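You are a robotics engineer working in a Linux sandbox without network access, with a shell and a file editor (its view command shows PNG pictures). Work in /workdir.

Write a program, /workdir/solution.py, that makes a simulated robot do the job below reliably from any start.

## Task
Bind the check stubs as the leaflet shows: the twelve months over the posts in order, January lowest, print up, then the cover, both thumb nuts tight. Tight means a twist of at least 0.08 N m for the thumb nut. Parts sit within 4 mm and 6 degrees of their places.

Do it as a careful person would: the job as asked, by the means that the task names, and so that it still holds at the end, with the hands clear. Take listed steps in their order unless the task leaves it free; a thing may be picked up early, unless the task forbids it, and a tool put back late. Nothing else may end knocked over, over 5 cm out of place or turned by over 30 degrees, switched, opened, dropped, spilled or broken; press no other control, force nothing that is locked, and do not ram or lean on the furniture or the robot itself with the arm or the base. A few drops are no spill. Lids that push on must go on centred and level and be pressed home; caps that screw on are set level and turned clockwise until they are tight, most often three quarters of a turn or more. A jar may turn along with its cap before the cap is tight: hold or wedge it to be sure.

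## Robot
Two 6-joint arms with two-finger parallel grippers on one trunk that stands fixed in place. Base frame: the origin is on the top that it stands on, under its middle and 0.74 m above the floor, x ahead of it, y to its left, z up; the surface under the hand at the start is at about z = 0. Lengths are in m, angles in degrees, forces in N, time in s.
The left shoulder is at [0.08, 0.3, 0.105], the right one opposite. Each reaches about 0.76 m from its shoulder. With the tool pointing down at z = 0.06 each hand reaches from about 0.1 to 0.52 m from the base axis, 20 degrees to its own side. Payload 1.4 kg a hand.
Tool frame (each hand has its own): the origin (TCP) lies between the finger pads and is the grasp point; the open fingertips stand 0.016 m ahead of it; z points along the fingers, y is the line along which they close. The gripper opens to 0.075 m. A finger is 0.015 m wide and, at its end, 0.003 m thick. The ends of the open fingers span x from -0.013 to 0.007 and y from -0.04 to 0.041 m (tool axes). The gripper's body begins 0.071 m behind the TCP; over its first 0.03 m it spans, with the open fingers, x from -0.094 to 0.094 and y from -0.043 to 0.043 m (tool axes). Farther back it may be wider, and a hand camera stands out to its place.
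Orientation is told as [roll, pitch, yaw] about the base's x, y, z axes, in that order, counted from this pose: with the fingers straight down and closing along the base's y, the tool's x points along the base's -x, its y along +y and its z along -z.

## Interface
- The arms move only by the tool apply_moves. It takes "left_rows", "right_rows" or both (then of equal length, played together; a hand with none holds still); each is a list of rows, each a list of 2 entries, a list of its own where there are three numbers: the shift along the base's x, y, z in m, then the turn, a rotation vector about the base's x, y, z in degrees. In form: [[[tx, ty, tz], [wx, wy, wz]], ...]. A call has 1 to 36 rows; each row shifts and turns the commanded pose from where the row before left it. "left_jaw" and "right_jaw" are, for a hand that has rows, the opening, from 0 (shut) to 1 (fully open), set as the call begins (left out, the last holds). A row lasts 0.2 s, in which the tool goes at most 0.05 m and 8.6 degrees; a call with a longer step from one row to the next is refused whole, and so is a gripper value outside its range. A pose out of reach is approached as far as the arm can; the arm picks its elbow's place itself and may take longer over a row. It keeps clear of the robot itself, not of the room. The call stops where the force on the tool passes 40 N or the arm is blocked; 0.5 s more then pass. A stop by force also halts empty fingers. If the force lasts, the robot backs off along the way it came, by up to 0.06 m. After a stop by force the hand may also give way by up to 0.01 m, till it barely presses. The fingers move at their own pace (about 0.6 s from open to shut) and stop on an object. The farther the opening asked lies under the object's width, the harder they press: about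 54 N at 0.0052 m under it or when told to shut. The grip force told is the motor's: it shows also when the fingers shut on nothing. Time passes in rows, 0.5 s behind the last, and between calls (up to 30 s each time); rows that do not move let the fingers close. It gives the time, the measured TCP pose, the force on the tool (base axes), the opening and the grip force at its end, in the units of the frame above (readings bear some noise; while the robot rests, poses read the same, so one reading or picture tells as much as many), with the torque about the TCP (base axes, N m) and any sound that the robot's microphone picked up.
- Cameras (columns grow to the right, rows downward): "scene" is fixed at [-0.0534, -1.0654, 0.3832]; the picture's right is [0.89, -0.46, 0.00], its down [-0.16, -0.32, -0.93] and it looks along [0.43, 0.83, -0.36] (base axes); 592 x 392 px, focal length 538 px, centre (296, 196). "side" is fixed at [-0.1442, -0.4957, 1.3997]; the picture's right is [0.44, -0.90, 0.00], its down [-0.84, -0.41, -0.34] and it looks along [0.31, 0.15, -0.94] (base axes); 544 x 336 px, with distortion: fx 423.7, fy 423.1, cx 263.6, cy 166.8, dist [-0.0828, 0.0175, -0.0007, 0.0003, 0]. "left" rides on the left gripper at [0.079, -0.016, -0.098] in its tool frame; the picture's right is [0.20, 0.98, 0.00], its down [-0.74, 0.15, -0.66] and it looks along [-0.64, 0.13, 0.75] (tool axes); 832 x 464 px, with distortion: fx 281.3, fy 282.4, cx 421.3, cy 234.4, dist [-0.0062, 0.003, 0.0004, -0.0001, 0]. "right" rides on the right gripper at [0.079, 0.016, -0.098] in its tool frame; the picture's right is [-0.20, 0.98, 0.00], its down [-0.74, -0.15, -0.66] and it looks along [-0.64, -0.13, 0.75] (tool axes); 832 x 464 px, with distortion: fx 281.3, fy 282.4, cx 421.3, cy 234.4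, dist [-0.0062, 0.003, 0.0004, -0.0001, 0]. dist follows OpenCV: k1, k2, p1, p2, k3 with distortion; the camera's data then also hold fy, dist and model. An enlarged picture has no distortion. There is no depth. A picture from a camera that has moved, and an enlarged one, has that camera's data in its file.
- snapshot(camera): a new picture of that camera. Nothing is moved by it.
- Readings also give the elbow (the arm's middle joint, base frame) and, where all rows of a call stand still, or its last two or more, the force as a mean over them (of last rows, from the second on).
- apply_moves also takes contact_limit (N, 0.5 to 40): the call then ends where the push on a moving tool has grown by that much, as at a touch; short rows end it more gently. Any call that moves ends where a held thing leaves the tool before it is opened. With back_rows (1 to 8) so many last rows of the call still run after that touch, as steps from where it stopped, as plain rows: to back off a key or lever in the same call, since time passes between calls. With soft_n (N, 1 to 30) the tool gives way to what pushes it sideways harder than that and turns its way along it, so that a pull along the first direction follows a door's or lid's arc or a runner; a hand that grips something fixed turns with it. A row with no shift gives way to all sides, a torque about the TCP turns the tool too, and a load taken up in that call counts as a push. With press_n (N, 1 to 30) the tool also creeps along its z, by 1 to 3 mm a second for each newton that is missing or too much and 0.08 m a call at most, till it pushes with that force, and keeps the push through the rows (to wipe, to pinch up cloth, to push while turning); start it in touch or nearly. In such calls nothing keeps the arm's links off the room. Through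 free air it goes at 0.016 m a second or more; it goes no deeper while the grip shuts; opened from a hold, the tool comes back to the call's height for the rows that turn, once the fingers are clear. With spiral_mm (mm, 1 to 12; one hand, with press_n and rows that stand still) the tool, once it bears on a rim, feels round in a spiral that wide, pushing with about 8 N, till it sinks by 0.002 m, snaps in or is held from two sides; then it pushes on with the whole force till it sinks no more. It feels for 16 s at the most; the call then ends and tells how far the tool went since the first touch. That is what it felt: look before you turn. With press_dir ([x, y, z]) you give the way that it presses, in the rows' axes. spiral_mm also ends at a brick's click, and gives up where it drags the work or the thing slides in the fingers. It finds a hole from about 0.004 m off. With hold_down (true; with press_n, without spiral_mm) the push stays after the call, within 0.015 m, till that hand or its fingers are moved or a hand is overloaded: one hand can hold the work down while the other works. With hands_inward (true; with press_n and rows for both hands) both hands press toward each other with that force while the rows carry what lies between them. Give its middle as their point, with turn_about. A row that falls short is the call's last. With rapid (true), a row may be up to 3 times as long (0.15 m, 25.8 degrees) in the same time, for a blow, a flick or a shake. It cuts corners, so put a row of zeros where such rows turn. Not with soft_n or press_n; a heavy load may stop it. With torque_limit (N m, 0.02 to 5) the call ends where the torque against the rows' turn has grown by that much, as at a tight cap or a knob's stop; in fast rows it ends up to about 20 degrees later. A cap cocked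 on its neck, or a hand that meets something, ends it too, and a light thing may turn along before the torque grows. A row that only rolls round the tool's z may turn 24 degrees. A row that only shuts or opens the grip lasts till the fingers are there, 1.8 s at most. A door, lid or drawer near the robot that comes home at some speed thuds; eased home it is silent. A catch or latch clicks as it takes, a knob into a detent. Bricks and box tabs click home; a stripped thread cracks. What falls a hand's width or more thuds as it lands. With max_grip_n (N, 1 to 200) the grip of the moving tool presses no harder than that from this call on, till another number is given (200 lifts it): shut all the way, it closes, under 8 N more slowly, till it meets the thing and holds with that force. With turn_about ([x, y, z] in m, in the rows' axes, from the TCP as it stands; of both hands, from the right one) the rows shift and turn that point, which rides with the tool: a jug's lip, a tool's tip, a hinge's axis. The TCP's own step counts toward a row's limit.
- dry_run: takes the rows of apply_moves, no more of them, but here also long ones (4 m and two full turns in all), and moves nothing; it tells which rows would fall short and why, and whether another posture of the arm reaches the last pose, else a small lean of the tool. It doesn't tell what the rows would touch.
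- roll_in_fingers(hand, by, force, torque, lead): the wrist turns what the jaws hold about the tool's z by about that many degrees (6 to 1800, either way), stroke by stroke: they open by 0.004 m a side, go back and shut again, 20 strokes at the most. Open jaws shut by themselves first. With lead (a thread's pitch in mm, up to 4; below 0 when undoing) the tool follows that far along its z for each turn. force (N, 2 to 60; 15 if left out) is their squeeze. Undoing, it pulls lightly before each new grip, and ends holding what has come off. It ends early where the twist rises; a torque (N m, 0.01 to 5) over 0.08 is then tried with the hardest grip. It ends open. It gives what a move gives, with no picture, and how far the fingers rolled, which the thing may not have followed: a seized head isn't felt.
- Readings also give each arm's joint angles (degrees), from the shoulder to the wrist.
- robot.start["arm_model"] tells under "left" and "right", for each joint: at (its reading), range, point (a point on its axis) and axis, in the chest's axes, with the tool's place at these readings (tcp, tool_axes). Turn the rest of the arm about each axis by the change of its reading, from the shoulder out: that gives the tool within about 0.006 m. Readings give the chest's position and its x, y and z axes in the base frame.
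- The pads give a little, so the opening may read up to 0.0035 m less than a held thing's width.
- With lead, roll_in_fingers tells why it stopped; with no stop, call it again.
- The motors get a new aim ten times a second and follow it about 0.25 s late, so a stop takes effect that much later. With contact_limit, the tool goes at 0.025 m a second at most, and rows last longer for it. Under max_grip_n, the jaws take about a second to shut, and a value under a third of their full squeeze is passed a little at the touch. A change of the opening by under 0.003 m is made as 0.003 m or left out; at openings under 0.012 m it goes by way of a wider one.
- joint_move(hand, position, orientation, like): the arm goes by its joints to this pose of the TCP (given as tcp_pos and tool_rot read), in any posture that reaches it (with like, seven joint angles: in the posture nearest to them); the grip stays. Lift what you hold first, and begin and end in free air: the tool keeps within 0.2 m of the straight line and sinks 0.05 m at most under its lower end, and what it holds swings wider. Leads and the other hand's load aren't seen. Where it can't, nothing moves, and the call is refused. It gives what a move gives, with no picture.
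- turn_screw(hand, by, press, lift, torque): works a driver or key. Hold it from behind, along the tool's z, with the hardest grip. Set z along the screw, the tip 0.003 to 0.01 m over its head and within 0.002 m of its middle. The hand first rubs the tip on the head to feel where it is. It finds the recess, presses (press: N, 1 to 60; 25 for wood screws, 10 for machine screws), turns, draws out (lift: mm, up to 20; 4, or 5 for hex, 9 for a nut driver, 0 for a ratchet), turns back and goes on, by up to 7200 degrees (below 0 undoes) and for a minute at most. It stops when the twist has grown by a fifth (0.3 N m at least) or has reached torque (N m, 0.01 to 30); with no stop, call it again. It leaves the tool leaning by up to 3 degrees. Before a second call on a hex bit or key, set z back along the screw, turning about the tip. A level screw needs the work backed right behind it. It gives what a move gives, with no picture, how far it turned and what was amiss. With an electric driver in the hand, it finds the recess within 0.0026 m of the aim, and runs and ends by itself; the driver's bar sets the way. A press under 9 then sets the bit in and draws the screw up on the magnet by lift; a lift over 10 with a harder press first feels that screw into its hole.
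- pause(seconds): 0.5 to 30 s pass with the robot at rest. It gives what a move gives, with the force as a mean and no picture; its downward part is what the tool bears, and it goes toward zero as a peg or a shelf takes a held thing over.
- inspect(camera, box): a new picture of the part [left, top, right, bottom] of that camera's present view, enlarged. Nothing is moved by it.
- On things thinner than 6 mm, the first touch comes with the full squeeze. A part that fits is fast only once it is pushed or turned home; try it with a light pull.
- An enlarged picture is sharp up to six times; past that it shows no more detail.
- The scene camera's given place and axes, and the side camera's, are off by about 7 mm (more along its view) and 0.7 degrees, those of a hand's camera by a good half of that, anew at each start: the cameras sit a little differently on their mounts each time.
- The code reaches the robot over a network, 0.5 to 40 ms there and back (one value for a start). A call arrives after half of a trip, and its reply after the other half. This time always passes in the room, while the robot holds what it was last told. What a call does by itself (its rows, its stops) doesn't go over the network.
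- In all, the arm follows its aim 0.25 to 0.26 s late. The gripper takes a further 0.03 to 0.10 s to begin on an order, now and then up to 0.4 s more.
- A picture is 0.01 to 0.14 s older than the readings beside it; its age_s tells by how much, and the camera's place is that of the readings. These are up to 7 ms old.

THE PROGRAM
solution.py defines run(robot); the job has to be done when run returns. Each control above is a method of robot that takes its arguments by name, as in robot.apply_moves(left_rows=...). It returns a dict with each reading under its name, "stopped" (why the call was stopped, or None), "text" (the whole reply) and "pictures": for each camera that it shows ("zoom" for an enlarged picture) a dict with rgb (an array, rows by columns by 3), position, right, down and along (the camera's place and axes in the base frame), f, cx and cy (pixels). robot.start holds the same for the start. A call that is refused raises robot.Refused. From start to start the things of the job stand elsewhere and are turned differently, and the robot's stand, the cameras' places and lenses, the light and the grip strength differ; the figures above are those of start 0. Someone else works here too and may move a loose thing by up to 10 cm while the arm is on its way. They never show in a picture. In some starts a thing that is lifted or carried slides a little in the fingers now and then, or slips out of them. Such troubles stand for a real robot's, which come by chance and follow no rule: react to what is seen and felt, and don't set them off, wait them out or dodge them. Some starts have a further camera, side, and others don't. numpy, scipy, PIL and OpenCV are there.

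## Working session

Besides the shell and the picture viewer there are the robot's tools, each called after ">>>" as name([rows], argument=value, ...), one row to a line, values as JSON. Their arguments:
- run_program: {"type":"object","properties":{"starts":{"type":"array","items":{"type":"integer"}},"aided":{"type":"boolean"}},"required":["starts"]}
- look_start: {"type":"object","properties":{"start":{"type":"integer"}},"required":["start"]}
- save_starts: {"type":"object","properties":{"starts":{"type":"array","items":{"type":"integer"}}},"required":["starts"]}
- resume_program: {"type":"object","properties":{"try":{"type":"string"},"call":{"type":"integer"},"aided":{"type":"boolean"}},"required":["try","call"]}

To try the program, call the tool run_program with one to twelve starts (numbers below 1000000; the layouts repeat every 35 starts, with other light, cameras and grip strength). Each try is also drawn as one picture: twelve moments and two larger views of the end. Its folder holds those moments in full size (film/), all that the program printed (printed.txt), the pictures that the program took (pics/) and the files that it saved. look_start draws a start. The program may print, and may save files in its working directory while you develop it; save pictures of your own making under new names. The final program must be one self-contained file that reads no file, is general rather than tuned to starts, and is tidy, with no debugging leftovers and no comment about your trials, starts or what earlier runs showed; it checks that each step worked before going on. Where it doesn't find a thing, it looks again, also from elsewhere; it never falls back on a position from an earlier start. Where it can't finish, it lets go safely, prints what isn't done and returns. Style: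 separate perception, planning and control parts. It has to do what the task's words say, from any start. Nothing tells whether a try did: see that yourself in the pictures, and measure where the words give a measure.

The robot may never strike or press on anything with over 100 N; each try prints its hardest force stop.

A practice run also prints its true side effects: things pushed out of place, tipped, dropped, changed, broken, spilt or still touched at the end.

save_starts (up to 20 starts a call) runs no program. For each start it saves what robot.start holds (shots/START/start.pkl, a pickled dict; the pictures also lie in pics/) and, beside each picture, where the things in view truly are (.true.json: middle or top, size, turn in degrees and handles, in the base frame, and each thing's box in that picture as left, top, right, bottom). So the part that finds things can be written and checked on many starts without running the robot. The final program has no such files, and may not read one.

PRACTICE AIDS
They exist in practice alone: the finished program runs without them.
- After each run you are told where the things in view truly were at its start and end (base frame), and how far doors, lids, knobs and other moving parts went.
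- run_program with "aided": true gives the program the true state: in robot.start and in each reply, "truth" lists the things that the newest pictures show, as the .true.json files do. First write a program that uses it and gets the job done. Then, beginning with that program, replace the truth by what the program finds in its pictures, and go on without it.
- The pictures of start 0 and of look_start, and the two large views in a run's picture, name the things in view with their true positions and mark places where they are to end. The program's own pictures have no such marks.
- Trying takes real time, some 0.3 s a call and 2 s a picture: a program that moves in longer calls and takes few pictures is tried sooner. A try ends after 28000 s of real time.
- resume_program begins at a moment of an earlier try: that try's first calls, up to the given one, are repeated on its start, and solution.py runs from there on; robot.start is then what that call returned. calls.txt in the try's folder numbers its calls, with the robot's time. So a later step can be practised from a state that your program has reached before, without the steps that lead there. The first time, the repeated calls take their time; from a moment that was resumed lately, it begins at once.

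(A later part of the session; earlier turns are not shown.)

View /workdir/dev/m.png

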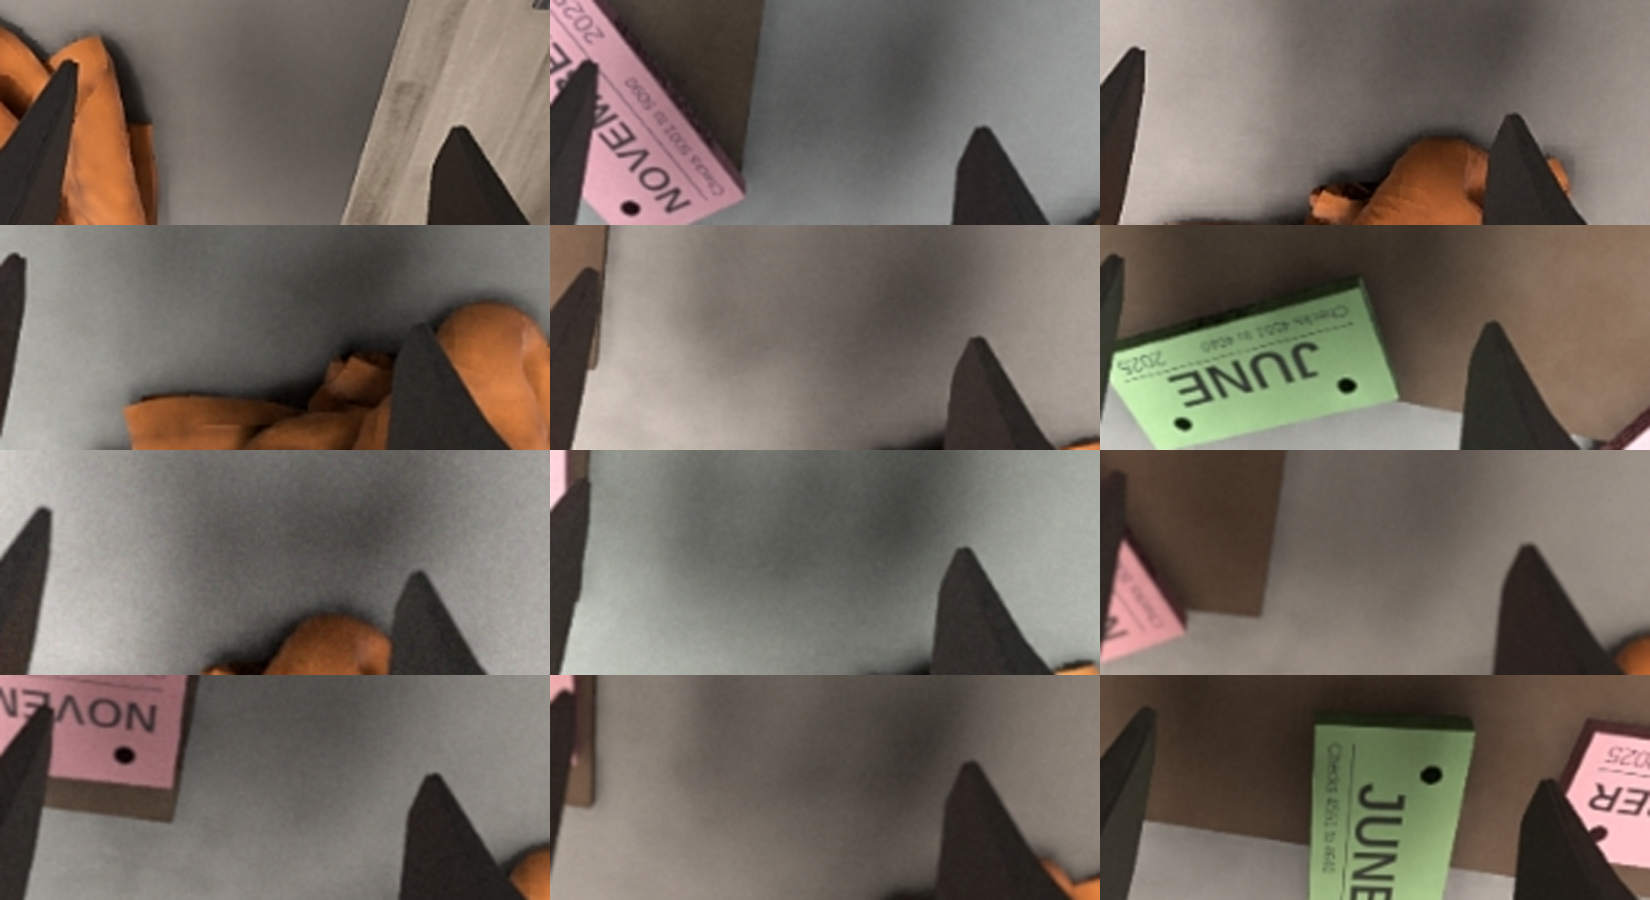

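```bash
cd /workdir; cat > dev/t3.py <<'E'
import sys; sys.path.insert(0,'/workdir/dev')
import pickle,cv2,numpy as np,json
# colour statistics inside the true boxes
acc={}
for s in range(35):
    st=pickle.load(open(f'/workdir/shots/{s}/start.pkl','rb'))
    for cam in('left','right'):
        im=st['pictures'][cam]['rgb']; hsv=cv2.cvtColor(cv2.GaussianBlur(im,(0,0),1).astype(np.float32)/255,cv2.COLOR_RGB2HSV)
        for t in json.load(open(f'/workdir/shots/{s}/pics/000_{cam}.true.json'))['things']:
            l,tp,r,b=t['box']
            if l<2 or tp<2 or r>829 or b>190: continue
            n=t['name'][:3]; g={'jan':'b','feb':'b','mar':'b','apr':'g','may':'g','jun':'g','jul':'y','aug':'y','sep':'y','oct':'p','nov':'p','dec':'p'}.get(n,t['name'])
            w,h=r-l,b-tp; P=hsv[tp+h//4:b-h//4,l+w//4:r-w//4].reshape(-1,3)
            o=np.argsort(P[:,2]); 
            if g=='stub file cover': P=P[o[:len(o)//4]]
            else: P=P[o[len(o)*6//10:len(o)*9//10]]
            acc.setdefault(g,[]).append(np.median(P,0))
for g,v in acc.items(): print(g,len(v)); print(np.percentile(v,[0,5,50,95,100],axis=0).round(2).T)
E
python3 dev/t3.py
```

```text
Traceback (most recent call last):
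  File "/workdir/dev/t3.py", line 10, in <module>
    l,tp,r,b=t['box']
             ~^^^^^^^
KeyError: 'box'
```

```bash
cd /workdir; sed -i "s/l,tp,r,b=t\['box'\]/l,tp,r,b=t.get('box',[0,0,0,0])/" dev/t3.py; python3 dev/t3.py
```

```text
stub file cover 8
[[ 88.42  91.07 110.71 132.16 136.55]
 [  0.18   0.19   0.21   0.24   0.25]
 [  0.28   0.29   0.34   0.52   0.53]]
p 8
[[4.8000e+00 1.2212e+02 3.4875e+02 3.5649e+02 3.5676e+02]
 [9.0000e-02 1.3000e-01 2.4000e-01 3.0000e-01 3.1000e-01]
 [7.5000e-01 8.2000e-01 9.8000e-01 1.0000e+00 1.0000e+00]]
b 20
[[1.9875e+02 2.0277e+02 2.0935e+02 2.1423e+02 2.1857e+02]
 [1.8000e-01 1.9000e-01 2.4000e-01 3.0000e-01 3.1000e-01]
 [5.1000e-01 5.9000e-01 7.8000e-01 1.0000e+00 1.0000e+00]]
y 5
[[44.64 44.84 48.62 57.92 60.  ]
 [ 0.26  0.3   0.5   0.54  0.55]
 [ 0.89  0.89  0.93  1.    1.  ]]
g 7
[[ 80.45  81.34  94.69 108.56 112.22]
 [  0.17   0.18   0.27   0.34   0.35]
 [  0.64   0.64   0.87   0.99   1.  ]]
```

```bash
cd /workdir; mkdir -p src; cat > src/10_geometry.py <<'E'
# ---------------------------------------------------------------- geometry

X, Y, Z = np.eye(3)


def skew(v):
    return np.array([[0.0, -v[2], v[1]], [v[2], 0.0, -v[0]], [-v[1], v[0], 0.0]])


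def rotation(vector):
    """Rotation matrix of a rotation vector (radians)."""
    return cv2.Rodrigues(np.asarray(vector, float))[0]


def rotation_vector(matrix):
    return Rotation.from_matrix(matrix).as_rotvec()


def pose(position=(0.0, 0.0, 0.0), turn=np.eye(3)):
    frame = np.eye(4)
    frame[:3, :3], frame[:3, 3] = turn, position
    return frame


def flat_pose(x, y, z, yaw):
    return pose((x, y, z), rotation(Z * yaw))


def inverse(frame):
    return pose(-frame[:3, :3].T @ frame[:3, 3], frame[:3, :3].T)


def carry(frame, points):
    """Points of a frame, expressed in that frame's parent."""
    return np.asarray(points) @ frame[:3, :3].T + frame[:3, 3]


def nudge(frame, step):
    """The frame shifted by step[:3] and turned by step[3:], both in its own axes."""
    return frame @ pose(step[:3], rotation(step[3:]))


def difference(frame, other):
    """The step that nudges frame onto other."""
    between = inverse(frame) @ other
    return np.r_[between[:3, 3], rotation_vector(between[:3, :3])]


def yaw_of(frame):
    return math.atan2(frame[1, 0], frame[0, 0])


def lean_of(frame):
    return math.acos(np.clip(frame[2, 2], -1.0, 1.0))


def wrap(angle):
    return (angle + math.pi) % (2 * math.pi) - math.pi


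def norm(vector):
    return float(np.linalg.norm(vector))
E
cat > src/00_head.py <<'E'
import math
from dataclasses import dataclass, field

import cv2
import numpy as np
from scipy import ndimage
from scipy.spatial.transform import Rotation

MM = 0.001
DEG = math.pi / 180
E
cat > dev/lib.py <<'E'
import glob,sys,pickle
for _f in sorted(glob.glob('/workdir/src/*.py')): exec(compile(open(_f).read(),_f,'exec'))
np.set_printoptions(suppress=True,linewidth=170,precision=4)
def mont(ims,out='/workdir/dev/m.png',cols=2,size=None):
    size=size or ims[0].shape[1::-1]
    T=[cv2.resize(np.clip(i if i.ndim==3 else np.dstack([i]*3),0,255).astype(np.uint8),size,interpolation=cv2.INTER_AREA) for i in ims]
    while len(T)%cols: T.append(np.zeros_like(T[0]))
    cv2.imwrite(out,np.vstack([np.hstack(T[i:i+cols]) for i in range(0,len(T),cols)])[...,::-1])
E
cat > src/30_view.py <<'E'
class View:
    """One picture with its lens. Poses of things are given in the camera's frame."""

    def __init__(self, picture):
        self.rgb = np.asarray(picture["rgb"], np.float32)
        self.height, self.width = self.rgb.shape[:2]
        self.focal = np.array([picture["f"], picture.get("fy", picture["f"])], float)
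        self.centre = np.array([picture["cx"], picture["cy"]], float)
        self.dist = np.asarray(picture.get("dist", np.zeros(5)), float)
        axes = np.column_stack([picture["right"], picture["down"], picture["along"]])
        self.told = pose(picture["position"], Rotation.from_matrix(axes).as_matrix())
        self.hidden = np.zeros((self.height, self.width), np.uint8)

    def project(self, points):
        """Pixels of points in the camera's frame."""
        points = np.asarray(points, float)
        depth = np.maximum(points[..., 2], 1e-3)
        x, y = points[..., 0] / depth, points[..., 1] / depth
        k1, k2, p1, p2, k3 = self.dist
        r2 = np.minimum(x * x + y * y, 4.0)
        gain = 1 + r2 * (k1 + r2 * (k2 + r2 * k3))
        bent = np.stack([x * gain + 2 * p1 * x * y + p2 * (r2 + 2 * x * x),
                         y * gain + 2 * p2 * x * y + p1 * (r2 + 2 * y * y)], -1)
        return bent * self.focal + self.centre - PIXEL_MIDDLE

    def rays(self, pixels):
        """Unit directions, in the camera's frame, of the given pixels."""
        pixels = np.asarray(pixels, float)
        rays = np.ones(pixels.shape[:-1] + (3,))
        rays[..., :2] = (pixels - self.centre) / self.focal
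        for _ in range(4):
            rays[..., :2] += (pixels - self.project(rays)) / self.focal
        return rays / np.linalg.norm(rays, axis=-1, keepdims=True)

    def sample(self, pixels, image=None):
        """Colours at a two-dimensional array of pixels."""
        image = self.rgb if image is None else image
        return cv2.remap(image, np.asarray(pixels, np.float32), None, cv2.INTER_LINEAR,
                         borderMode=cv2.BORDER_REPLICATE)

    def shows(self, pixels, margin=1):
        """Which pixels lie in the picture and are not known to be covered."""
        u, v = pixels[..., 0], pixels[..., 1]
        inside = (u >= margin) & (v >= margin) & (u < self.width - margin) & (v < self.height - margin)
        rows = np.clip(v, 0, self.height - 1).astype(int)
        columns = np.clip(u, 0, self.width - 1).astype(int)
        return inside & (self.hidden[rows, columns] == 0)

    def face(self, frame, size, step):
        """The plane z = 0 of a frame seen square-on (x to the right, y up), and where it shows."""
        x = np.arange(-size[0] / 2 + step / 2, size[0] / 2, step)
        y = np.arange(size[1] / 2 - step / 2, -size[1] / 2, -step)
        grid = np.stack([*np.meshgrid(x, y), np.zeros((len(y), len(x)))], -1)
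        points = carry(frame, grid)
        pixels = self.project(points)
        return self.sample(pixels), self.shows(pixels) & (points[..., 2] > 0.01)
PIXEL_MIDDLE = 0.5
E
cat > dev/t4.py <<'E'
from lib import *
L=pickle.load(open('/workdir/runs/005_start13/log.pkl','rb'))
v=View(L[18]['pic']); z=View(L[19]['pic'])
obj=np.array([[-1,-1,0],[-1,1,0],[1,1,0],[1,-1,0]])*[.0525,.026,0]
px=np.array([(375,115),(464,92),(498,271),(418,284)],float)
r=v.rays(px); ok,rv,tv=cv2.solvePnP(obj,r[:,:2]/r[:,2:],np.eye(3),None,flags=cv2.SOLVEPNP_IPPE)
T=pose(tv.ravel(),rotation(rv.ravel())); print(v.told@T)
from scipy.optimize import least_squares
def edgepts():
    P=[];D=[]
    for s in(-1,1):
        for a in np.linspace(-.049,.049,40): P.append([a,s*.026,0]);D.append([0,s,0])
        for a in np.linspace(-.023,.023,20): P.append([s*.0525,a,0]);D.append([s,0,0])
    return np.array(P),np.array(D,float)
P,D=edgepts()
def fit(v,T):
  for it in range(4):
    o=np.linspace(-1.5e-3,1.5e-3,31); Q=P[:,None]+D[:,None]*o[None,:,None]
    pix=v.project(carry(T,Q)); c=v.sample(pix).sum(2); g=np.abs(np.gradient(ndimage.gaussian_filter1d(c,2,axis=1),axis=1))
    k=g[:,1:-1].argmax(1)+1; i=np.arange(len(P)); f=.5*(g[i,k-1]-g[i,k+1])/(g[i,k-1]-2*g[i,k]+g[i,k+1]-1e-9)
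    M=v.project(carry(T,P+D*(o[k]+np.clip(f,-1,1)*1e-4)[:,None])); t=v.project(carry(T,P+np.cross(D,Z)*1e-3))-v.project(carry(T,P)); n=t[:,::-1]*[1,-1]; n/=np.linalg.norm(n,axis=1)[:,None]
    okk=v.shows(M,3)
    s=least_squares(lambda d:((v.project(carry(nudge(T,d),P))-M)*n).sum(1)[okk],np.zeros(6),loss='cauchy',f_scale=.3,x_scale=[1e-3]*3+[1e-2]*3); T=nudge(T,s.x)
  print(np.median(np.abs(s.fun)),T[:3,3],rotation_vector(T[:3,:3])/DEG); return T
T=fit(v,T); Tz=fit(z,T)
im,_=z.face(Tz,(.115,.062),1e-4); mont([im],cols=1)
g=im.mean(2); n,lab,st,c=cv2.connectedComponentsWithStats((g<140).astype(np.uint8))
for s,cc in zip(st,c):
    if s[4]>1500 and s[2]<200: print('blob x %.2f..%.2f y %.2f..%.2f'%((s[0]-575)/10,(s[0]+s[2]-575)/10,(310-s[1]-s[3])/10,(310-s[1])/10),s[4])
E
cd dev; python3 t4.py
```

```text
[[ 0.0473  0.9873 -0.1517  0.3575]
 [-0.9968  0.0369 -0.0706 -0.3696]
 [-0.0641  0.1545  0.9859  0.0268]
 [ 0.      0.      0.      1.    ]]
0.12803058974494244 [ 0.0102 -0.0225  0.1684] [-129.6641 -103.3759   -6.2639]
0.04784014798406124 [ 0.0103 -0.0224  0.1687] [-129.5969 -103.237    -6.6851]
blob x 31.00..39.00 y 10.10..18.10 4858
blob x -39.00..-31.40 y 10.20..17.90 4568
blob x -45.00..-36.20 y -8.60..4.50 5111
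blob x -34.20..-21.80 y -8.50..4.50 6922
blob x -20.00..-9.00 y -8.50..4.50 8659
blob x -6.50..4.80 y -8.60..4.50 7589
blob x 6.60..19.00 y -8.50..4.50 7236
blob x 20.80..32.70 y -8.50..4.50 9163
blob x 32.90..44.70 y -8.50..4.50 5373
```

View /workdir/dev/m.png

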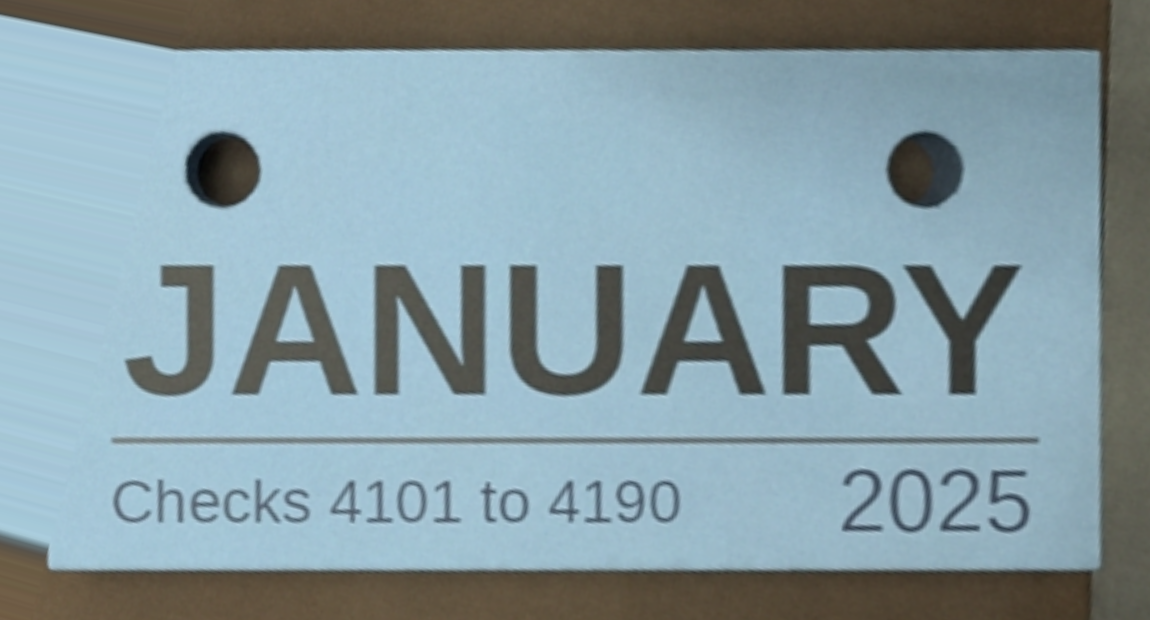

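```bash
cd /workdir; sed -i '/^PIXEL_MIDDLE = 0.5/d' src/30_view.py; cat > src/05_parts.py <<'E'
# ---------------------------------------------------------------- the parts

MONTHS = ("JANUARY", "FEBRUARY", "MARCH", "APRIL", "MAY", "JUNE", "JULY", "AUGUST",
          "SEPTEMBER", "OCTOBER", "NOVEMBER", "DECEMBER")
COVER = "COVER"

# A leaf (stub pad or cover) has its frame in the middle of its printed face, x along the print.
PAD_SIZE = np.array([105.0, 52.0, 10.0]) * MM
COVER_SIZE = np.array([109.0, 54.0, 8.0]) * MM
HOLES = np.array([[-35.0, 14.0, 0.0], [35.0, 14.0, 0.0]]) * MM
HOLE_RADIUS = 3.8 * MM
MAT_TOP = 6 * MM
PIXEL_MIDDLE = 0.5


def leaf_size(name):
    return COVER_SIZE if name == COVER else PAD_SIZE
E
cat > src/32_edges.py <<'E'
@dataclass
class Outline:
    """Points on the edges of a model, with the directions across (outward) and along the edge."""
    points: np.ndarray
    outward: np.ndarray
    along: np.ndarray

    def __add__(self, other):
        return Outline(np.vstack([self.points, other.points]), np.vstack([self.outward, other.outward]),
                       np.vstack([self.along, other.along]))


def straight_edge(start, end, outward, spacing=2 * MM):
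    start, end = np.asarray(start, float), np.asarray(end, float)
    count = max(2, int(norm(end - start) / spacing))
    along = (end - start) / norm(end - start)
    return Outline(np.linspace(start, end, count), np.tile(outward, (count, 1)), np.tile(along, (count, 1)))


def rectangle_edge(size, middle=(0.0, 0.0, 0.0), corner=2.5 * MM):
    edges = []
    for out, half_out, run, half_run in ((X, size[0] / 2, Y, size[1] / 2), (Y, size[1] / 2, X, size[0] / 2)):
        for side in (-1, 1):
            foot = np.asarray(middle) + side * half_out * out
            edges.append(straight_edge(foot - run * (half_run - corner), foot + run * (half_run - corner), side * out))
    return edges[0] + edges[1] + edges[2] + edges[3]


def circle_edge(middle, radius, sense=1, count=20):
    angle = np.arange(count) * 2 * math.pi / count
    radial = np.column_stack([np.cos(angle), np.sin(angle), np.zeros(count)])
    return Outline(middle + radius * radial, sense * radial, np.cross(Z, radial))


@dataclass
class Edges:
    """Model points, the pixels at which their edges were seen, and the edges' normals."""
    points: np.ndarray
    pixels: np.ndarray
    normals: np.ndarray
    sought: int

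    def __add__(self, other):
        return Edges(np.vstack([self.points, other.points]), np.vstack([self.pixels, other.pixels]),
                     np.vstack([self.normals, other.normals]), self.sought + other.sought)

    def misses(self, view, frame):
        return ((view.project(carry(frame, self.points)) - self.pixels) * self.normals).sum(1)


def edge_normals(view, outline, frame):
    """Pixels of an outline, its outward normals in the picture and the pixels per metre across it."""
    pixels = view.project(carry(frame, outline.points))
    run = view.project(carry(frame, outline.points + 0.1 * MM * outline.along)) - pixels
    out = view.project(carry(frame, outline.points + 0.1 * MM * outline.outward)) - pixels
    normals = run[:, ::-1] * [1, -1] / (np.linalg.norm(run, axis=1, keepdims=True) + 1e-12)
    across = (normals * out).sum(1)
    return pixels, normals * np.sign(across)[:, None], np.abs(across) / (0.1 * MM)


def peak_offset(values, index):
    """Offset of the true peak from the sample `index` of each row."""
    rows = np.arange(len(values))
    before, at, after = (values[rows, index + k] for k in (-1, 0, 1))
    return np.clip(0.5 * (before - after) / np.minimum(before - 2 * at + after, -1e-9), -1, 1)


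def find_edges(view, outline, frame, reach, inside=None, least=7.0):
    """Looks up to `reach` pixels across each edge for the step away from the colour `inside`."""
    pixels, normals, _ = edge_normals(view, outline, frame)
    pitch = max(0.5, reach / 16)
    offsets = np.arange(-int(reach / pitch) - 4, int(reach / pitch) + 5) * pitch
    seen = view.shows(pixels + normals * 2) & view.shows(pixels - normals * 2)
    seen &= carry(frame, outline.points)[:, 2] > 0.02
    if not seen.any():
        return Edges(np.zeros((0, 3)), np.zeros((0, 2)), np.zeros((0, 2)), 0)
    points, pixels, normals = outline.points[seen], pixels[seen], normals[seen]
    lines = pixels[:, None] + normals[:, None] * offsets[None, :, None]
    run = normals[:, None, ::-1] * [1, -1]
    colours = sum(view.sample(lines + run * k) for k in (-0.8, 0.0, 0.8)) / 3
    slope = np.linalg.norm(ndimage.gaussian_filter1d(colours, 1.2, axis=1, order=1, mode="nearest"), axis=2)
    if inside is None:
        score = np.sqrt(slope[:, 3:-3])
    else:
        apart = np.linalg.norm(colours - inside, axis=2)
        unlike = apart / (apart + 0.2 * norm(inside) + 10)
        score = (unlike[:, 6:] - unlike[:, :-6]) * np.sqrt(slope[:, 3:-3])
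    is_peak = (slope[:, 3:-3] >= slope[:, 2:-4]) & (slope[:, 3:-3] >= slope[:, 4:-2])
    score = score * is_peak * np.exp(-0.4 * (offsets[3:-3] / reach) ** 2)
    best = score.argmax(1) + 3
    found = pixels + normals * (offsets[best] + pitch * peak_offset(slope, best))[:, None]
    good = (score.max(1) > 0) & (slope[np.arange(len(best)), best] * 4 > least) & view.shows(found)
    return Edges(points[good], found[good], normals[good], int(seen.sum()))


def edge_slopes(view, edges, frame):
    """How each edge's miss changes with a nudge of the frame."""
    x, y, z = carry(frame, edges.points).T
    nx, ny = (edges.normals * view.focal).T
    shift = np.column_stack([nx / z, ny / z, -(nx * x + ny * y) / z ** 2]) @ frame[:3, :3]
    return np.hstack([shift, np.cross(edges.points, shift)])


@dataclass
class Fit:
    """A pose in the camera's frame, its information matrix and the share of edges that agree."""
    frame: np.ndarray
    information: np.ndarray
    support: float
    count: int


def fit_pose(view, edges, frame, expected, stiffness, tolerance):
    """Robust least squares on the edges, held towards the pose `expected` by `stiffness`."""
    information, misses = np.zeros((6, 6)), np.zeros(0)
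    for _ in range(6 if len(edges.points) else 0):
        misses = edges.misses(view, frame)
        weights = 1 / (1 + (misses / tolerance) ** 2) ** 2 / max(tolerance, 0.8) ** 2
        slopes = edge_slopes(view, edges, frame)
        information = slopes.T @ (slopes * weights[:, None])
        pull = stiffness @ difference(frame, expected) - slopes.T @ (weights * misses)
        frame = nudge(frame, np.linalg.solve(information + stiffness, pull))
    agree = int((np.abs(misses) < max(tolerance, 0.7)).sum())
    return Fit(frame, information, agree / max(edges.sought, 1), agree)


def stiffness_of(shift, turn):
    """Information matrix of a pose that is known to `shift` metres and `turn` radians."""
    return np.diag(np.r_[np.broadcast_to(shift, 3), np.broadcast_to(turn, 3)] ** -2.0)


def narrowing(view, frame, slack):
    """Search widths in pixels, from `slack` metres at the frame's distance down to the finest."""
    reach = slack * view.focal[0] / max(frame[2, 3], 0.05)
    widths = []
    while reach > 2.0:
        widths.append(reach)
        reach *= 0.55
    return widths + [2.0, 1.5]
E
cat > src/34_leaves.py <<'E'
def leaf_outline(name):
    rims = circle_edge(HOLES[0], HOLE_RADIUS, -1) + circle_edge(HOLES[1], HOLE_RADIUS, -1)
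    return rectangle_edge(leaf_size(name)) + rims


def face_colour(view, frame):
    """The colour of the blank strip between a leaf's holes."""
    strip, shown = view.face(frame @ pose((0, 16 * MM, 0)), (52 * MM, 10 * MM), 2 * MM)
    return np.median(strip[shown], axis=0) if shown.sum() > 5 else None


def fit_leaf(view, name, frame, slack, stiffness):
    """Fits a leaf's outline and holes, beginning at `frame`, which may be `slack` metres off."""
    outline, expected = leaf_outline(name), frame
    fit = Fit(frame, np.zeros((6, 6)), 0.0, 0)
    for reach in narrowing(view, frame, slack):
        edges = find_edges(view, outline, fit.frame, reach, face_colour(view, fit.frame))
        fit = fit_pose(view, edges, fit.frame, expected, stiffness, max(0.6, 0.45 * reach))
    return fit


class PlanView:
    """A picture laid out on a level plane, as seen from straight above."""
    STEP = 1 * MM

    def __init__(self, view, camera, height, middle=(0.27, 0.0), size=(0.70, 1.50)):
        self.frame = pose((middle[0], middle[1], height))
        self.size = np.array(size)
        self.rgb, self.shown = view.face(inverse(camera) @ self.frame, size, self.STEP)
        rows, columns = np.indices(self.shown.shape)
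        rays = self.place(np.stack([columns, rows], -1)) - camera[:3, 3]
        self.shown &= -rays[..., 2] > 0.42 * np.linalg.norm(rays, axis=-1)

    def place(self, pixels):
        pixels = np.asarray(pixels, float)
        flat = ((pixels + 0.5) * self.STEP - self.size / 2) * [1, -1]
        return np.concatenate([flat, np.zeros(pixels.shape[:-1] + (1,))], -1) + self.frame[:3, 3]

    def pixel(self, points):
        flat = (np.asarray(points) - self.frame[:3, 3])[..., :2] * [1, -1]
        return (flat + self.size / 2) / self.STEP - 0.5


def dark_spots(plan):
    """Round dark spots of a hole's size that have an even, brighter surround."""
    light = np.log(plan.rgb.mean(2) + 12)
    response = cv2.GaussianBlur(light, (0, 0), 5.0) - cv2.GaussianBlur(light, (0, 0), 2.2)
    peaks = (response == cv2.dilate(response, np.ones((7, 7)))) & (response > 0.06) & plan.shown
    spots = np.argwhere(peaks)[:, ::-1].astype(np.float32)
    if not len(spots):
        return spots
    angle = np.arange(16) * math.pi / 8
    ring = spots[:, None] + 7.0 * np.column_stack([np.cos(angle), np.sin(angle)]).astype(np.float32)
    smooth = cv2.GaussianBlur(light, (0, 0), 1.0)
    around = np.sort(cv2.remap(smooth, ring, None, cv2.INTER_LINEAR), axis=1)
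    middle = cv2.remap(smooth, spots[:, None], None, cv2.INTER_LINEAR)[:, 0]
    depth = around[:, 8] - middle
    return spots[(depth > 0.2) & (around[:, 1] - middle > 0.55 * depth) & (around[:, 14] - around[:, 8] < 0.5 * depth)]


def leaf_guesses(view, camera, plan):
    """Poses, in the camera's frame, of leaves whose holes two dark spots could be."""
    places = plan.place(dark_spots(plan))
    span = HOLES[1, 0] - HOLES[0, 0]
    for left in places:
        for right in places:
            apart = norm(right - left)
            if not 0.8 * span < apart < 1.25 * span:
                continue
            middle = camera[:3, 3] + ((left + right) / 2 - camera[:3, 3]) * span / apart
            frame = flat_pose(*middle, math.atan2(right[1] - left[1], right[0] - left[0]))
            guess = inverse(camera) @ frame @ pose(-HOLES.mean(0))
            if looks_printed(view, guess):
                yield guess


def looks_printed(view, frame):
    """Whether the face is blank between the holes and has print below them."""
    face, shown = view.face(frame, (80 * MM, 44 * MM), 1 * MM)
    if shown.mean() < 0.7:
        return False
    light = np.log(face.mean(2) + 12)
    blank, printed = light[2:13, 14:66].std(), light[16:34, 14:66].std()
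    return blank < 0.13 and printed > 2 * blank and printed > 0.08
E
cat > dev/t5.py <<'E'
from lib import *
import time
L=pickle.load(open('/workdir/runs/005_start13/log.pkl','rb'))+[dict(tag=t,cam='right',pic=r['pictures']['right'],box=None) for t,r in pickle.load(open('/workdir/runs/004_start13/log.pkl','rb')) if 'right' in r['pictures']]
faces=[]
for l in L:
    if l['cam']!='right' or l['box']: continue
    t=time.time(); v=View(l['pic']); plan=PlanView(v,v.told,.016); G=list(leaf_guesses(v,v.told,plan))
    print(l['tag'],len(dark_spots(plan)),len(G),round(time.time()-t,2))
    for g in G:
        f=fit_leaf(v,'JANUARY',g,4*MM,stiffness_of(.02,.1)); W=v.told@f.frame
        print('   ',W[:3,3],round(yaw_of(W)/DEG,1),W[:2,2]/DEG,round(f.support,2),f.count)
        faces.append(v.face(f.frame,(.115,.06),.5*MM)[0])
mont(faces,cols=7)
E
cd dev; python3 t5.py
```

```text
look 34 9 0.29
    [0.2326 0.1316 0.0292] -111.3 [ 0.5992 -1.0467] 1.0 164
    [0.2527 0.1305 0.0158] 65.9 [-10.6545  -1.2237] 0.57 105
    [0.4381 0.0594 0.0263] -86.2 [ 1.4391 -0.5437] 1.0 184
    [0.3433 0.0568 0.027 ] -84.2 [ 1.2684 -1.095 ] 1.0 184
    [0.4666 0.0628 0.0222] 94.1 [ 3.0645 -1.1517] 0.35 64
    [0.3733 0.0504 0.0461] 96.0 [-0.2283  3.6742] 0.33 60
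    [ 0.4418 -0.0882  0.0328] -90.6 [ 2.0408 -0.5676] 0.76 140
    [ 0.4478 -0.2339  0.0203] -88.3 [1.5557 0.1723] 0.68 126
    [ 0.4759 -0.2329  0.022 ] 91.5 [-1.5814 -0.9539] 0.34 63
look 28 16 0.21
    [0.436  0.1951 0.0179] -86.0 [ 1.2806 -0.452 ] 1.0 184
    [0.3409 0.1917 0.02  ] -91.0 [ 0.6726 -0.21  ] 1.0 184
    [0.1065 0.1457 0.0135] -81.0 [ 0.7355 -0.8728] 1.0 184
    [0.4672 0.2002 0.011 ] 95.6 [ 4.4198 -1.8941] 0.54 100
    [0.2351 0.1298 0.0224] -110.9 [ 1.9764 -0.3306] 0.98 180
    [0.3684 0.1865 0.0299] 88.8 [-0.3464  2.1174] 0.6 110
    [0.3624 0.1996 0.0058] 104.1 [2.3469 0.0472] 0.31 57
    [0.1343 0.1502 0.0137] 99.0 [-1.9045 -1.0944] 0.33 61
    [0.4407 0.0593 0.0174] -86.2 [-0.5618  0.0773] 1.0 184
    [0.2627 0.1223 0.0123] 68.9 [-4.5444 -2.1793] 0.51 94
    [0.3459 0.056  0.0197] -83.9 [1.8673 0.3284] 1.0 184
    [0.4701 0.0619 0.013 ] 94.4 [ 4.804  -0.8306] 0.35 65
    [0.3774 0.0598 0.0162] 96.4 [ 2.9094 -0.6037] 0.46 84
    [ 0.4393 -0.0863  0.0325] -89.8 [ 2.8624 -0.917 ] 0.77 142
    [ 0.3496 -0.1431  0.1223] -117.1 [-2.7338  2.053 ] 0.19 35
    [ 0.3768 -0.156   0.1239] 61.5 [ 1.604  -1.2956] 0.22 41
look 45 24 0.24
    [0.4347 0.1947 0.0288] -86.3 [ 0.6506 -0.6088] 1.0 167
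    [0.3404 0.1923 0.0293] -91.2 [ 0.7796 -0.6311] 1.0 184
    [0.1059 0.1509 0.0196] -81.3 [ 0.7129 -1.3063] 1.0 184
    [0.4664 0.206  0.0181] 94.4 [ 3.8546 -1.2959] 0.62 88
    [0.2344 0.1335 0.027 ] -111.3 [ 0.4406 -1.0289] 1.0 184
    [0.368  0.1729 0.0483] 88.8 [0.1848 1.8306] 0.55 101
    [0.1361 0.1488 0.0267] 98.8 [-0.0103 -0.4088] 0.37 68
    [0.2586 0.1398 0.0074] 67.0 [-5.9678 -2.3234] 0.53 98
    [0.4391 0.0601 0.0261] -86.3 [ 0.5726 -0.6862] 1.0 184
    [0.3447 0.0575 0.0268] -84.2 [ 0.7706 -0.7323] 0.99 182
    [0.47   0.0679 0.0171] 94.5 [ 2.3018 -1.9963] 0.34 62
    [0.3709 0.0488 0.0437] 95.3 [-1.7477  2.1159] 0.35 65
    [ 0.4414 -0.0891  0.0302] -90.0 [ 0.9411 -1.8848] 0.73 135
    [ 0.616  -0.1921 -0.0555] -99.8 [ 0.0778 -2.2415] 0.38 69
    [ 0.4484 -0.2323  0.0208] -88.3 [ 0.0451 -0.6932] 1.0 184
    [ 0.3537 -0.2352  0.0219] -84.4 [-0.0894 -0.0554] 0.92 170
    [ 0.6435 -0.1964 -0.0574] 80.8 [ 7.9051 -4.6808] 0.35 64
    [ 0.4801 -0.2311  0.0205] 92.3 [-0.3306 -1.7115] 0.62 114
    [ 0.3826 -0.2322  0.0247] 95.3 [-5.29    1.2924] 0.58 107
    [ 0.3712 -0.2403  0.0495] 83.9 [5.0667 0.0752] 0.27 50
    [ 0.4528 -0.3678  0.0184] -88.2 [-0.2251 -1.0312] 1.0 184
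    [ 0.3579 -0.3706  0.0205] -86.2 [ 0.9886 -1.6023] 1.0 184
    [ 0.4841 -0.3668  0.0186] 92.1 [-0.6608 -1.4384] 0.62 114
    [ 0.3869 -0.3668  0.03  ] 94.2 [-1.4343 -5.7887] 0.52 95
look 32 13 0.21
    [0.4343 0.1967 0.0191] -86.2 [1.1772 0.1522] 1.0 184
    [0.3402 0.1941 0.0202] -91.1 [ 1.231  -0.2069] 1.0 184
    [0.3292 0.1978 0.0096] -92.3 [1.848  3.7123] 0.31 57
    [0.1068 0.1493 0.0147] -81.2 [ 1.1956 -1.1439] 1.0 184
    [0.4709 0.2078 0.0028] 96.2 [ 6.1914 -2.648 ] 0.61 112
    [0.2344 0.1327 0.0224] -111.1 [ 1.3409 -0.3158] 1.0 184
    [0.3694 0.1935 0.0195] 89.1 [ 2.2693 -0.1387] 0.64 118
    [0.1344 0.1558 0.0101] 98.9 [ 0.6424 -2.1933] 0.34 63
    [0.2632 0.1246 0.0149] 68.5 [ 1.6151 -2.0433] 0.48 88
    [0.344  0.0582 0.0208] -84.1 [1.3361 0.1331] 1.0 184
    [0.3735 0.0613 0.0204] 98.1 [8.0073 2.1612] 0.49 90
    [ 0.3523 -0.2339  0.0232] -84.5 [2.5657 1.2021] 0.95 174
    [ 0.3801 -0.23    0.0263] 95.5 [ 0.0842 -0.2627] 0.59 109
leaf 0 0 0.19
leaf 2 1 0.2
    [ 0.6247 -0.207  -0.0102] 75.7 [7.1221 0.0162] 0.34 44
tip_full 23 16 0.22
    [0.4026 0.1496 0.0336] -90.6 [-0.4209  3.0944] 0.28 52
    [0.3324 0.1813 0.0142] -91.2 [1.6714 0.0136] 1.0 184
    [0.426  0.1802 0.0139] -86.2 [1.8911 0.4098] 0.99 183
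    [0.098  0.136  0.0144] -81.3 [ 1.9573 -0.1235] 1.0 184
    [0.2265 0.119  0.0183] -111.2 [1.6282 0.2752] 0.89 163
    [0.362  0.1811 0.0143] 89.1 [-2.6854  0.145 ] 0.7 129
    [0.3547 0.1971 0.0038] 101.3 [ 5.0292 -0.5132] 0.41 76
    [0.4329 0.1448 0.0373] 102.3 [4.9436 4.4414] 0.33 60
    [0.4607 0.1993 0.0014] 95.0 [ 4.6556 -0.882 ] 0.64 117
    [0.124  0.1429 0.0116] 98.4 [ 1.2701 -0.4775] 0.36 67
    [0.248  0.1296 0.0024] 66.2 [-4.9768 -0.7142] 0.54 100
    [0.4311 0.0471 0.0129] -86.1 [1.7477 0.2972] 1.0 184
    [0.464  0.0578 0.0027] 95.2 [ 4.8322 -1.4797] 0.36 66
    [ 0.3834 -0.0343 -0.0199] -165.2 [-8.6547  1.4259] 0.12 23
    [ 0.4327 -0.1008  0.017 ] -90.6 [0.8905 0.9973] 0.87 130
    [ 0.3911 -0.0617 -0.0189] 19.9 [ 2.4482 -0.6611] 0.16 30
x 21 7 0.26
    [0.0938 0.1432 0.0126] -81.3 [ 2.0832 -0.2713] 0.99 183
    [0.2221 0.1257 0.0162] -111.5 [ 1.7453 -0.1881] 1.0 184
    [0.1209 0.1499 0.0104] 98.4 [ 1.4464 -0.5492] 0.38 70
    [0.2492 0.1304 0.0067] 67.6 [-0.8488 -0.6111] 0.58 106
    [ 0.4248 -0.1005  0.0165] -90.3 [1.2786 0.0829] 0.9 166
    [ 0.436  -0.2408  0.0104] -88.3 [1.4207 0.0214] 1.0 184
    [ 0.4642 -0.2399  0.0085] 92.2 [ 4.2726 -0.1724] 0.65 119
x 27 9 0.17
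    [0.222  0.1243 0.0195] -111.6 [ 2.588  -0.3631] 0.94 173
    [0.2437 0.1133 0.0228] 79.6 [-2.7716  0.7309] 0.31 57
    [0.2454 0.1389 0.0063] 66.6 [-2.6686 -0.2159] 0.58 107
    [ 0.3408 -0.2459  0.0155] -84.3 [ 2.3776 -0.0028] 1.0 184
    [ 0.4356 -0.2431  0.0117] -88.3 [2.1028 0.0172] 1.0 184
    [ 0.2259 -0.284   0.02  ] -8.6 [2.7152 0.9801] 0.8 106
    [ 0.2298 -0.2567  0.0155] 171.2 [ 4.9594 16.2241] 0.43 80
    [ 0.4642 -0.2419  0.009 ] 92.3 [ 4.7181 -0.524 ] 0.54 99
    [ 0.3697 -0.2432  0.0164] 95.3 [-2.7203 -0.0007] 0.48 88
x 24 8 0.2
    [0.4271 0.0591 0.0174] -86.8 [ 2.4844 -0.428 ] 0.91 153
    [0.4456 0.0484 0.0258] 90.7 [1.4065 1.2912] 0.35 65
    [ 0.4352 -0.2335  0.0128] -88.8 [ 2.0849 -0.4005] 1.0 184
    [ 0.3401 -0.2358  0.0174] -84.6 [ 2.2753 -0.7105] 1.0 184
    [ 0.4634 -0.2328  0.0102] 91.8 [ 7.2849 -0.7126] 0.65 120
    [ 0.3696 -0.2329  0.0167] 94.9 [-1.8682  0.5488] 0.47 86
    [ 0.3433 -0.3719  0.0159] -86.6 [ 2.3667 -0.8126] 0.97 179
    [ 0.3725 -0.369   0.0167] 95.9 [-1.9105 -1.5684] 0.36 67
jan_full 18 7 0.19
    [ 0.2396 -0.27    0.0312] -9.5 [ 0.6144 -2.4236] 1.0 182
    [ 0.4524 -0.3676  0.0245] -89.1 [ 0.5166 -2.5131] 0.86 159
    [ 0.3573 -0.3691  0.0254] -87.1 [ 0.5929 -2.2985] 1.0 184
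    [ 0.1944 -0.3798  0.0263] -84.6 [-2.1606 -2.6781] 0.35 65
    [ 0.4805 -0.3671  0.0243] 90.6 [-0.2626 -1.8148] 0.56 103
    [ 0.3853 -0.3677  0.025 ] 92.8 [ 1.6594 -2.5276] 0.36 67
    [ 0.2222 -0.3772  0.0265] 95.5 [ 0.9557 -2.2894] 0.86 158
nut_full 5 1 0.21
    [ 0.2352 -0.2549  0.0151] 171.3 [1.836  0.5436] 0.45 60
snap 22 7 0.2
    [ 0.4259 -0.0923  0.0271] -90.4 [ 2.2923 -0.7861] 0.85 157
    [ 0.4344 -0.2322  0.0181] -88.4 [ 1.9711 -0.7804] 0.98 180
    [ 0.3395 -0.235   0.0223] -84.5 [ 2.8121 -0.5333] 1.0 130
    [ 0.4624 -0.2314  0.0177] 91.5 [-0.69   -0.6877] 0.58 106
    [ 0.3682 -0.2322  0.0206] 95.6 [ 2.0073 -1.0879] 0.45 83
    [ 0.3434 -0.3711  0.0196] -86.4 [ 2.4054 -0.9289] 0.87 160
    [ 0.3712 -0.3692  0.019 ] 93.6 [ 0.7836 -1.2408] 0.32 59
snap 21 6 0.21
    [ 0.4259 -0.092   0.0265] -90.4 [ 2.0831 -0.7707] 0.85 157
    [ 0.3396 -0.2354  0.0218] -84.3 [ 2.0531 -0.7758] 1.0 139
    [ 0.4622 -0.2319  0.0185] 90.7 [-0.1776  0.7682] 0.57 105
    [ 0.3682 -0.2325  0.0208] 95.6 [ 2.1734 -0.6064] 0.44 81
    [ 0.3436 -0.3714  0.0198] -86.3 [ 2.385  -0.7789] 0.88 161
    [ 0.3718 -0.3703  0.0169] 93.4 [2.1227 0.2756] 0.32 58
snap 38 10 0.22
    [0.4245 0.1921 0.0144] -86.7 [2.4584 0.1229] 1.0 162
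    [ 0.4658  0.2134 -0.0032] 96.2 [ 6.9201 -2.2291] 0.56 102
    [0.3337 0.0547 0.0182] -84.7 [2.5432 0.1313] 1.0 184
    [0.3559 0.0489 0.03  ] 91.3 [-6.8294  2.959 ] 0.43 80
    [ 0.3411 -0.2388  0.0176] -84.5 [ 2.5235 -0.2629] 1.0 184
    [ 0.3709 -0.2367  0.0141] 95.0 [3.208  0.6459] 0.53 98
    [ 0.3442 -0.374   0.0178] -86.5 [ 2.6913 -0.2404] 1.0 184
    [ 0.1821 -0.3903  0.0213] -83.9 [2.0696 0.6181] 0.54 63
    [ 0.3724 -0.3718  0.0171] 93.5 [ 1.9168 -0.4221] 0.46 85
    [ 0.2101 -0.3842  0.0234] 95.9 [ 2.7009 -0.0608] 1.0 184
snap 15 4 0.25
    [ 0.4389 -0.2353  0.0148] -88.6 [ 2.2819 -0.5291] 1.0 184
    [ 0.4675 -0.2347  0.0151] 91.0 [-3.9847 -0.5861] 0.55 101
    [ 0.3474 -0.3738  0.0177] -86.5 [ 2.5322 -0.644 ] 1.0 184
    [ 0.3705 -0.3642  0.0254] 94.4 [-1.3091 -3.9348] 0.46 85
```

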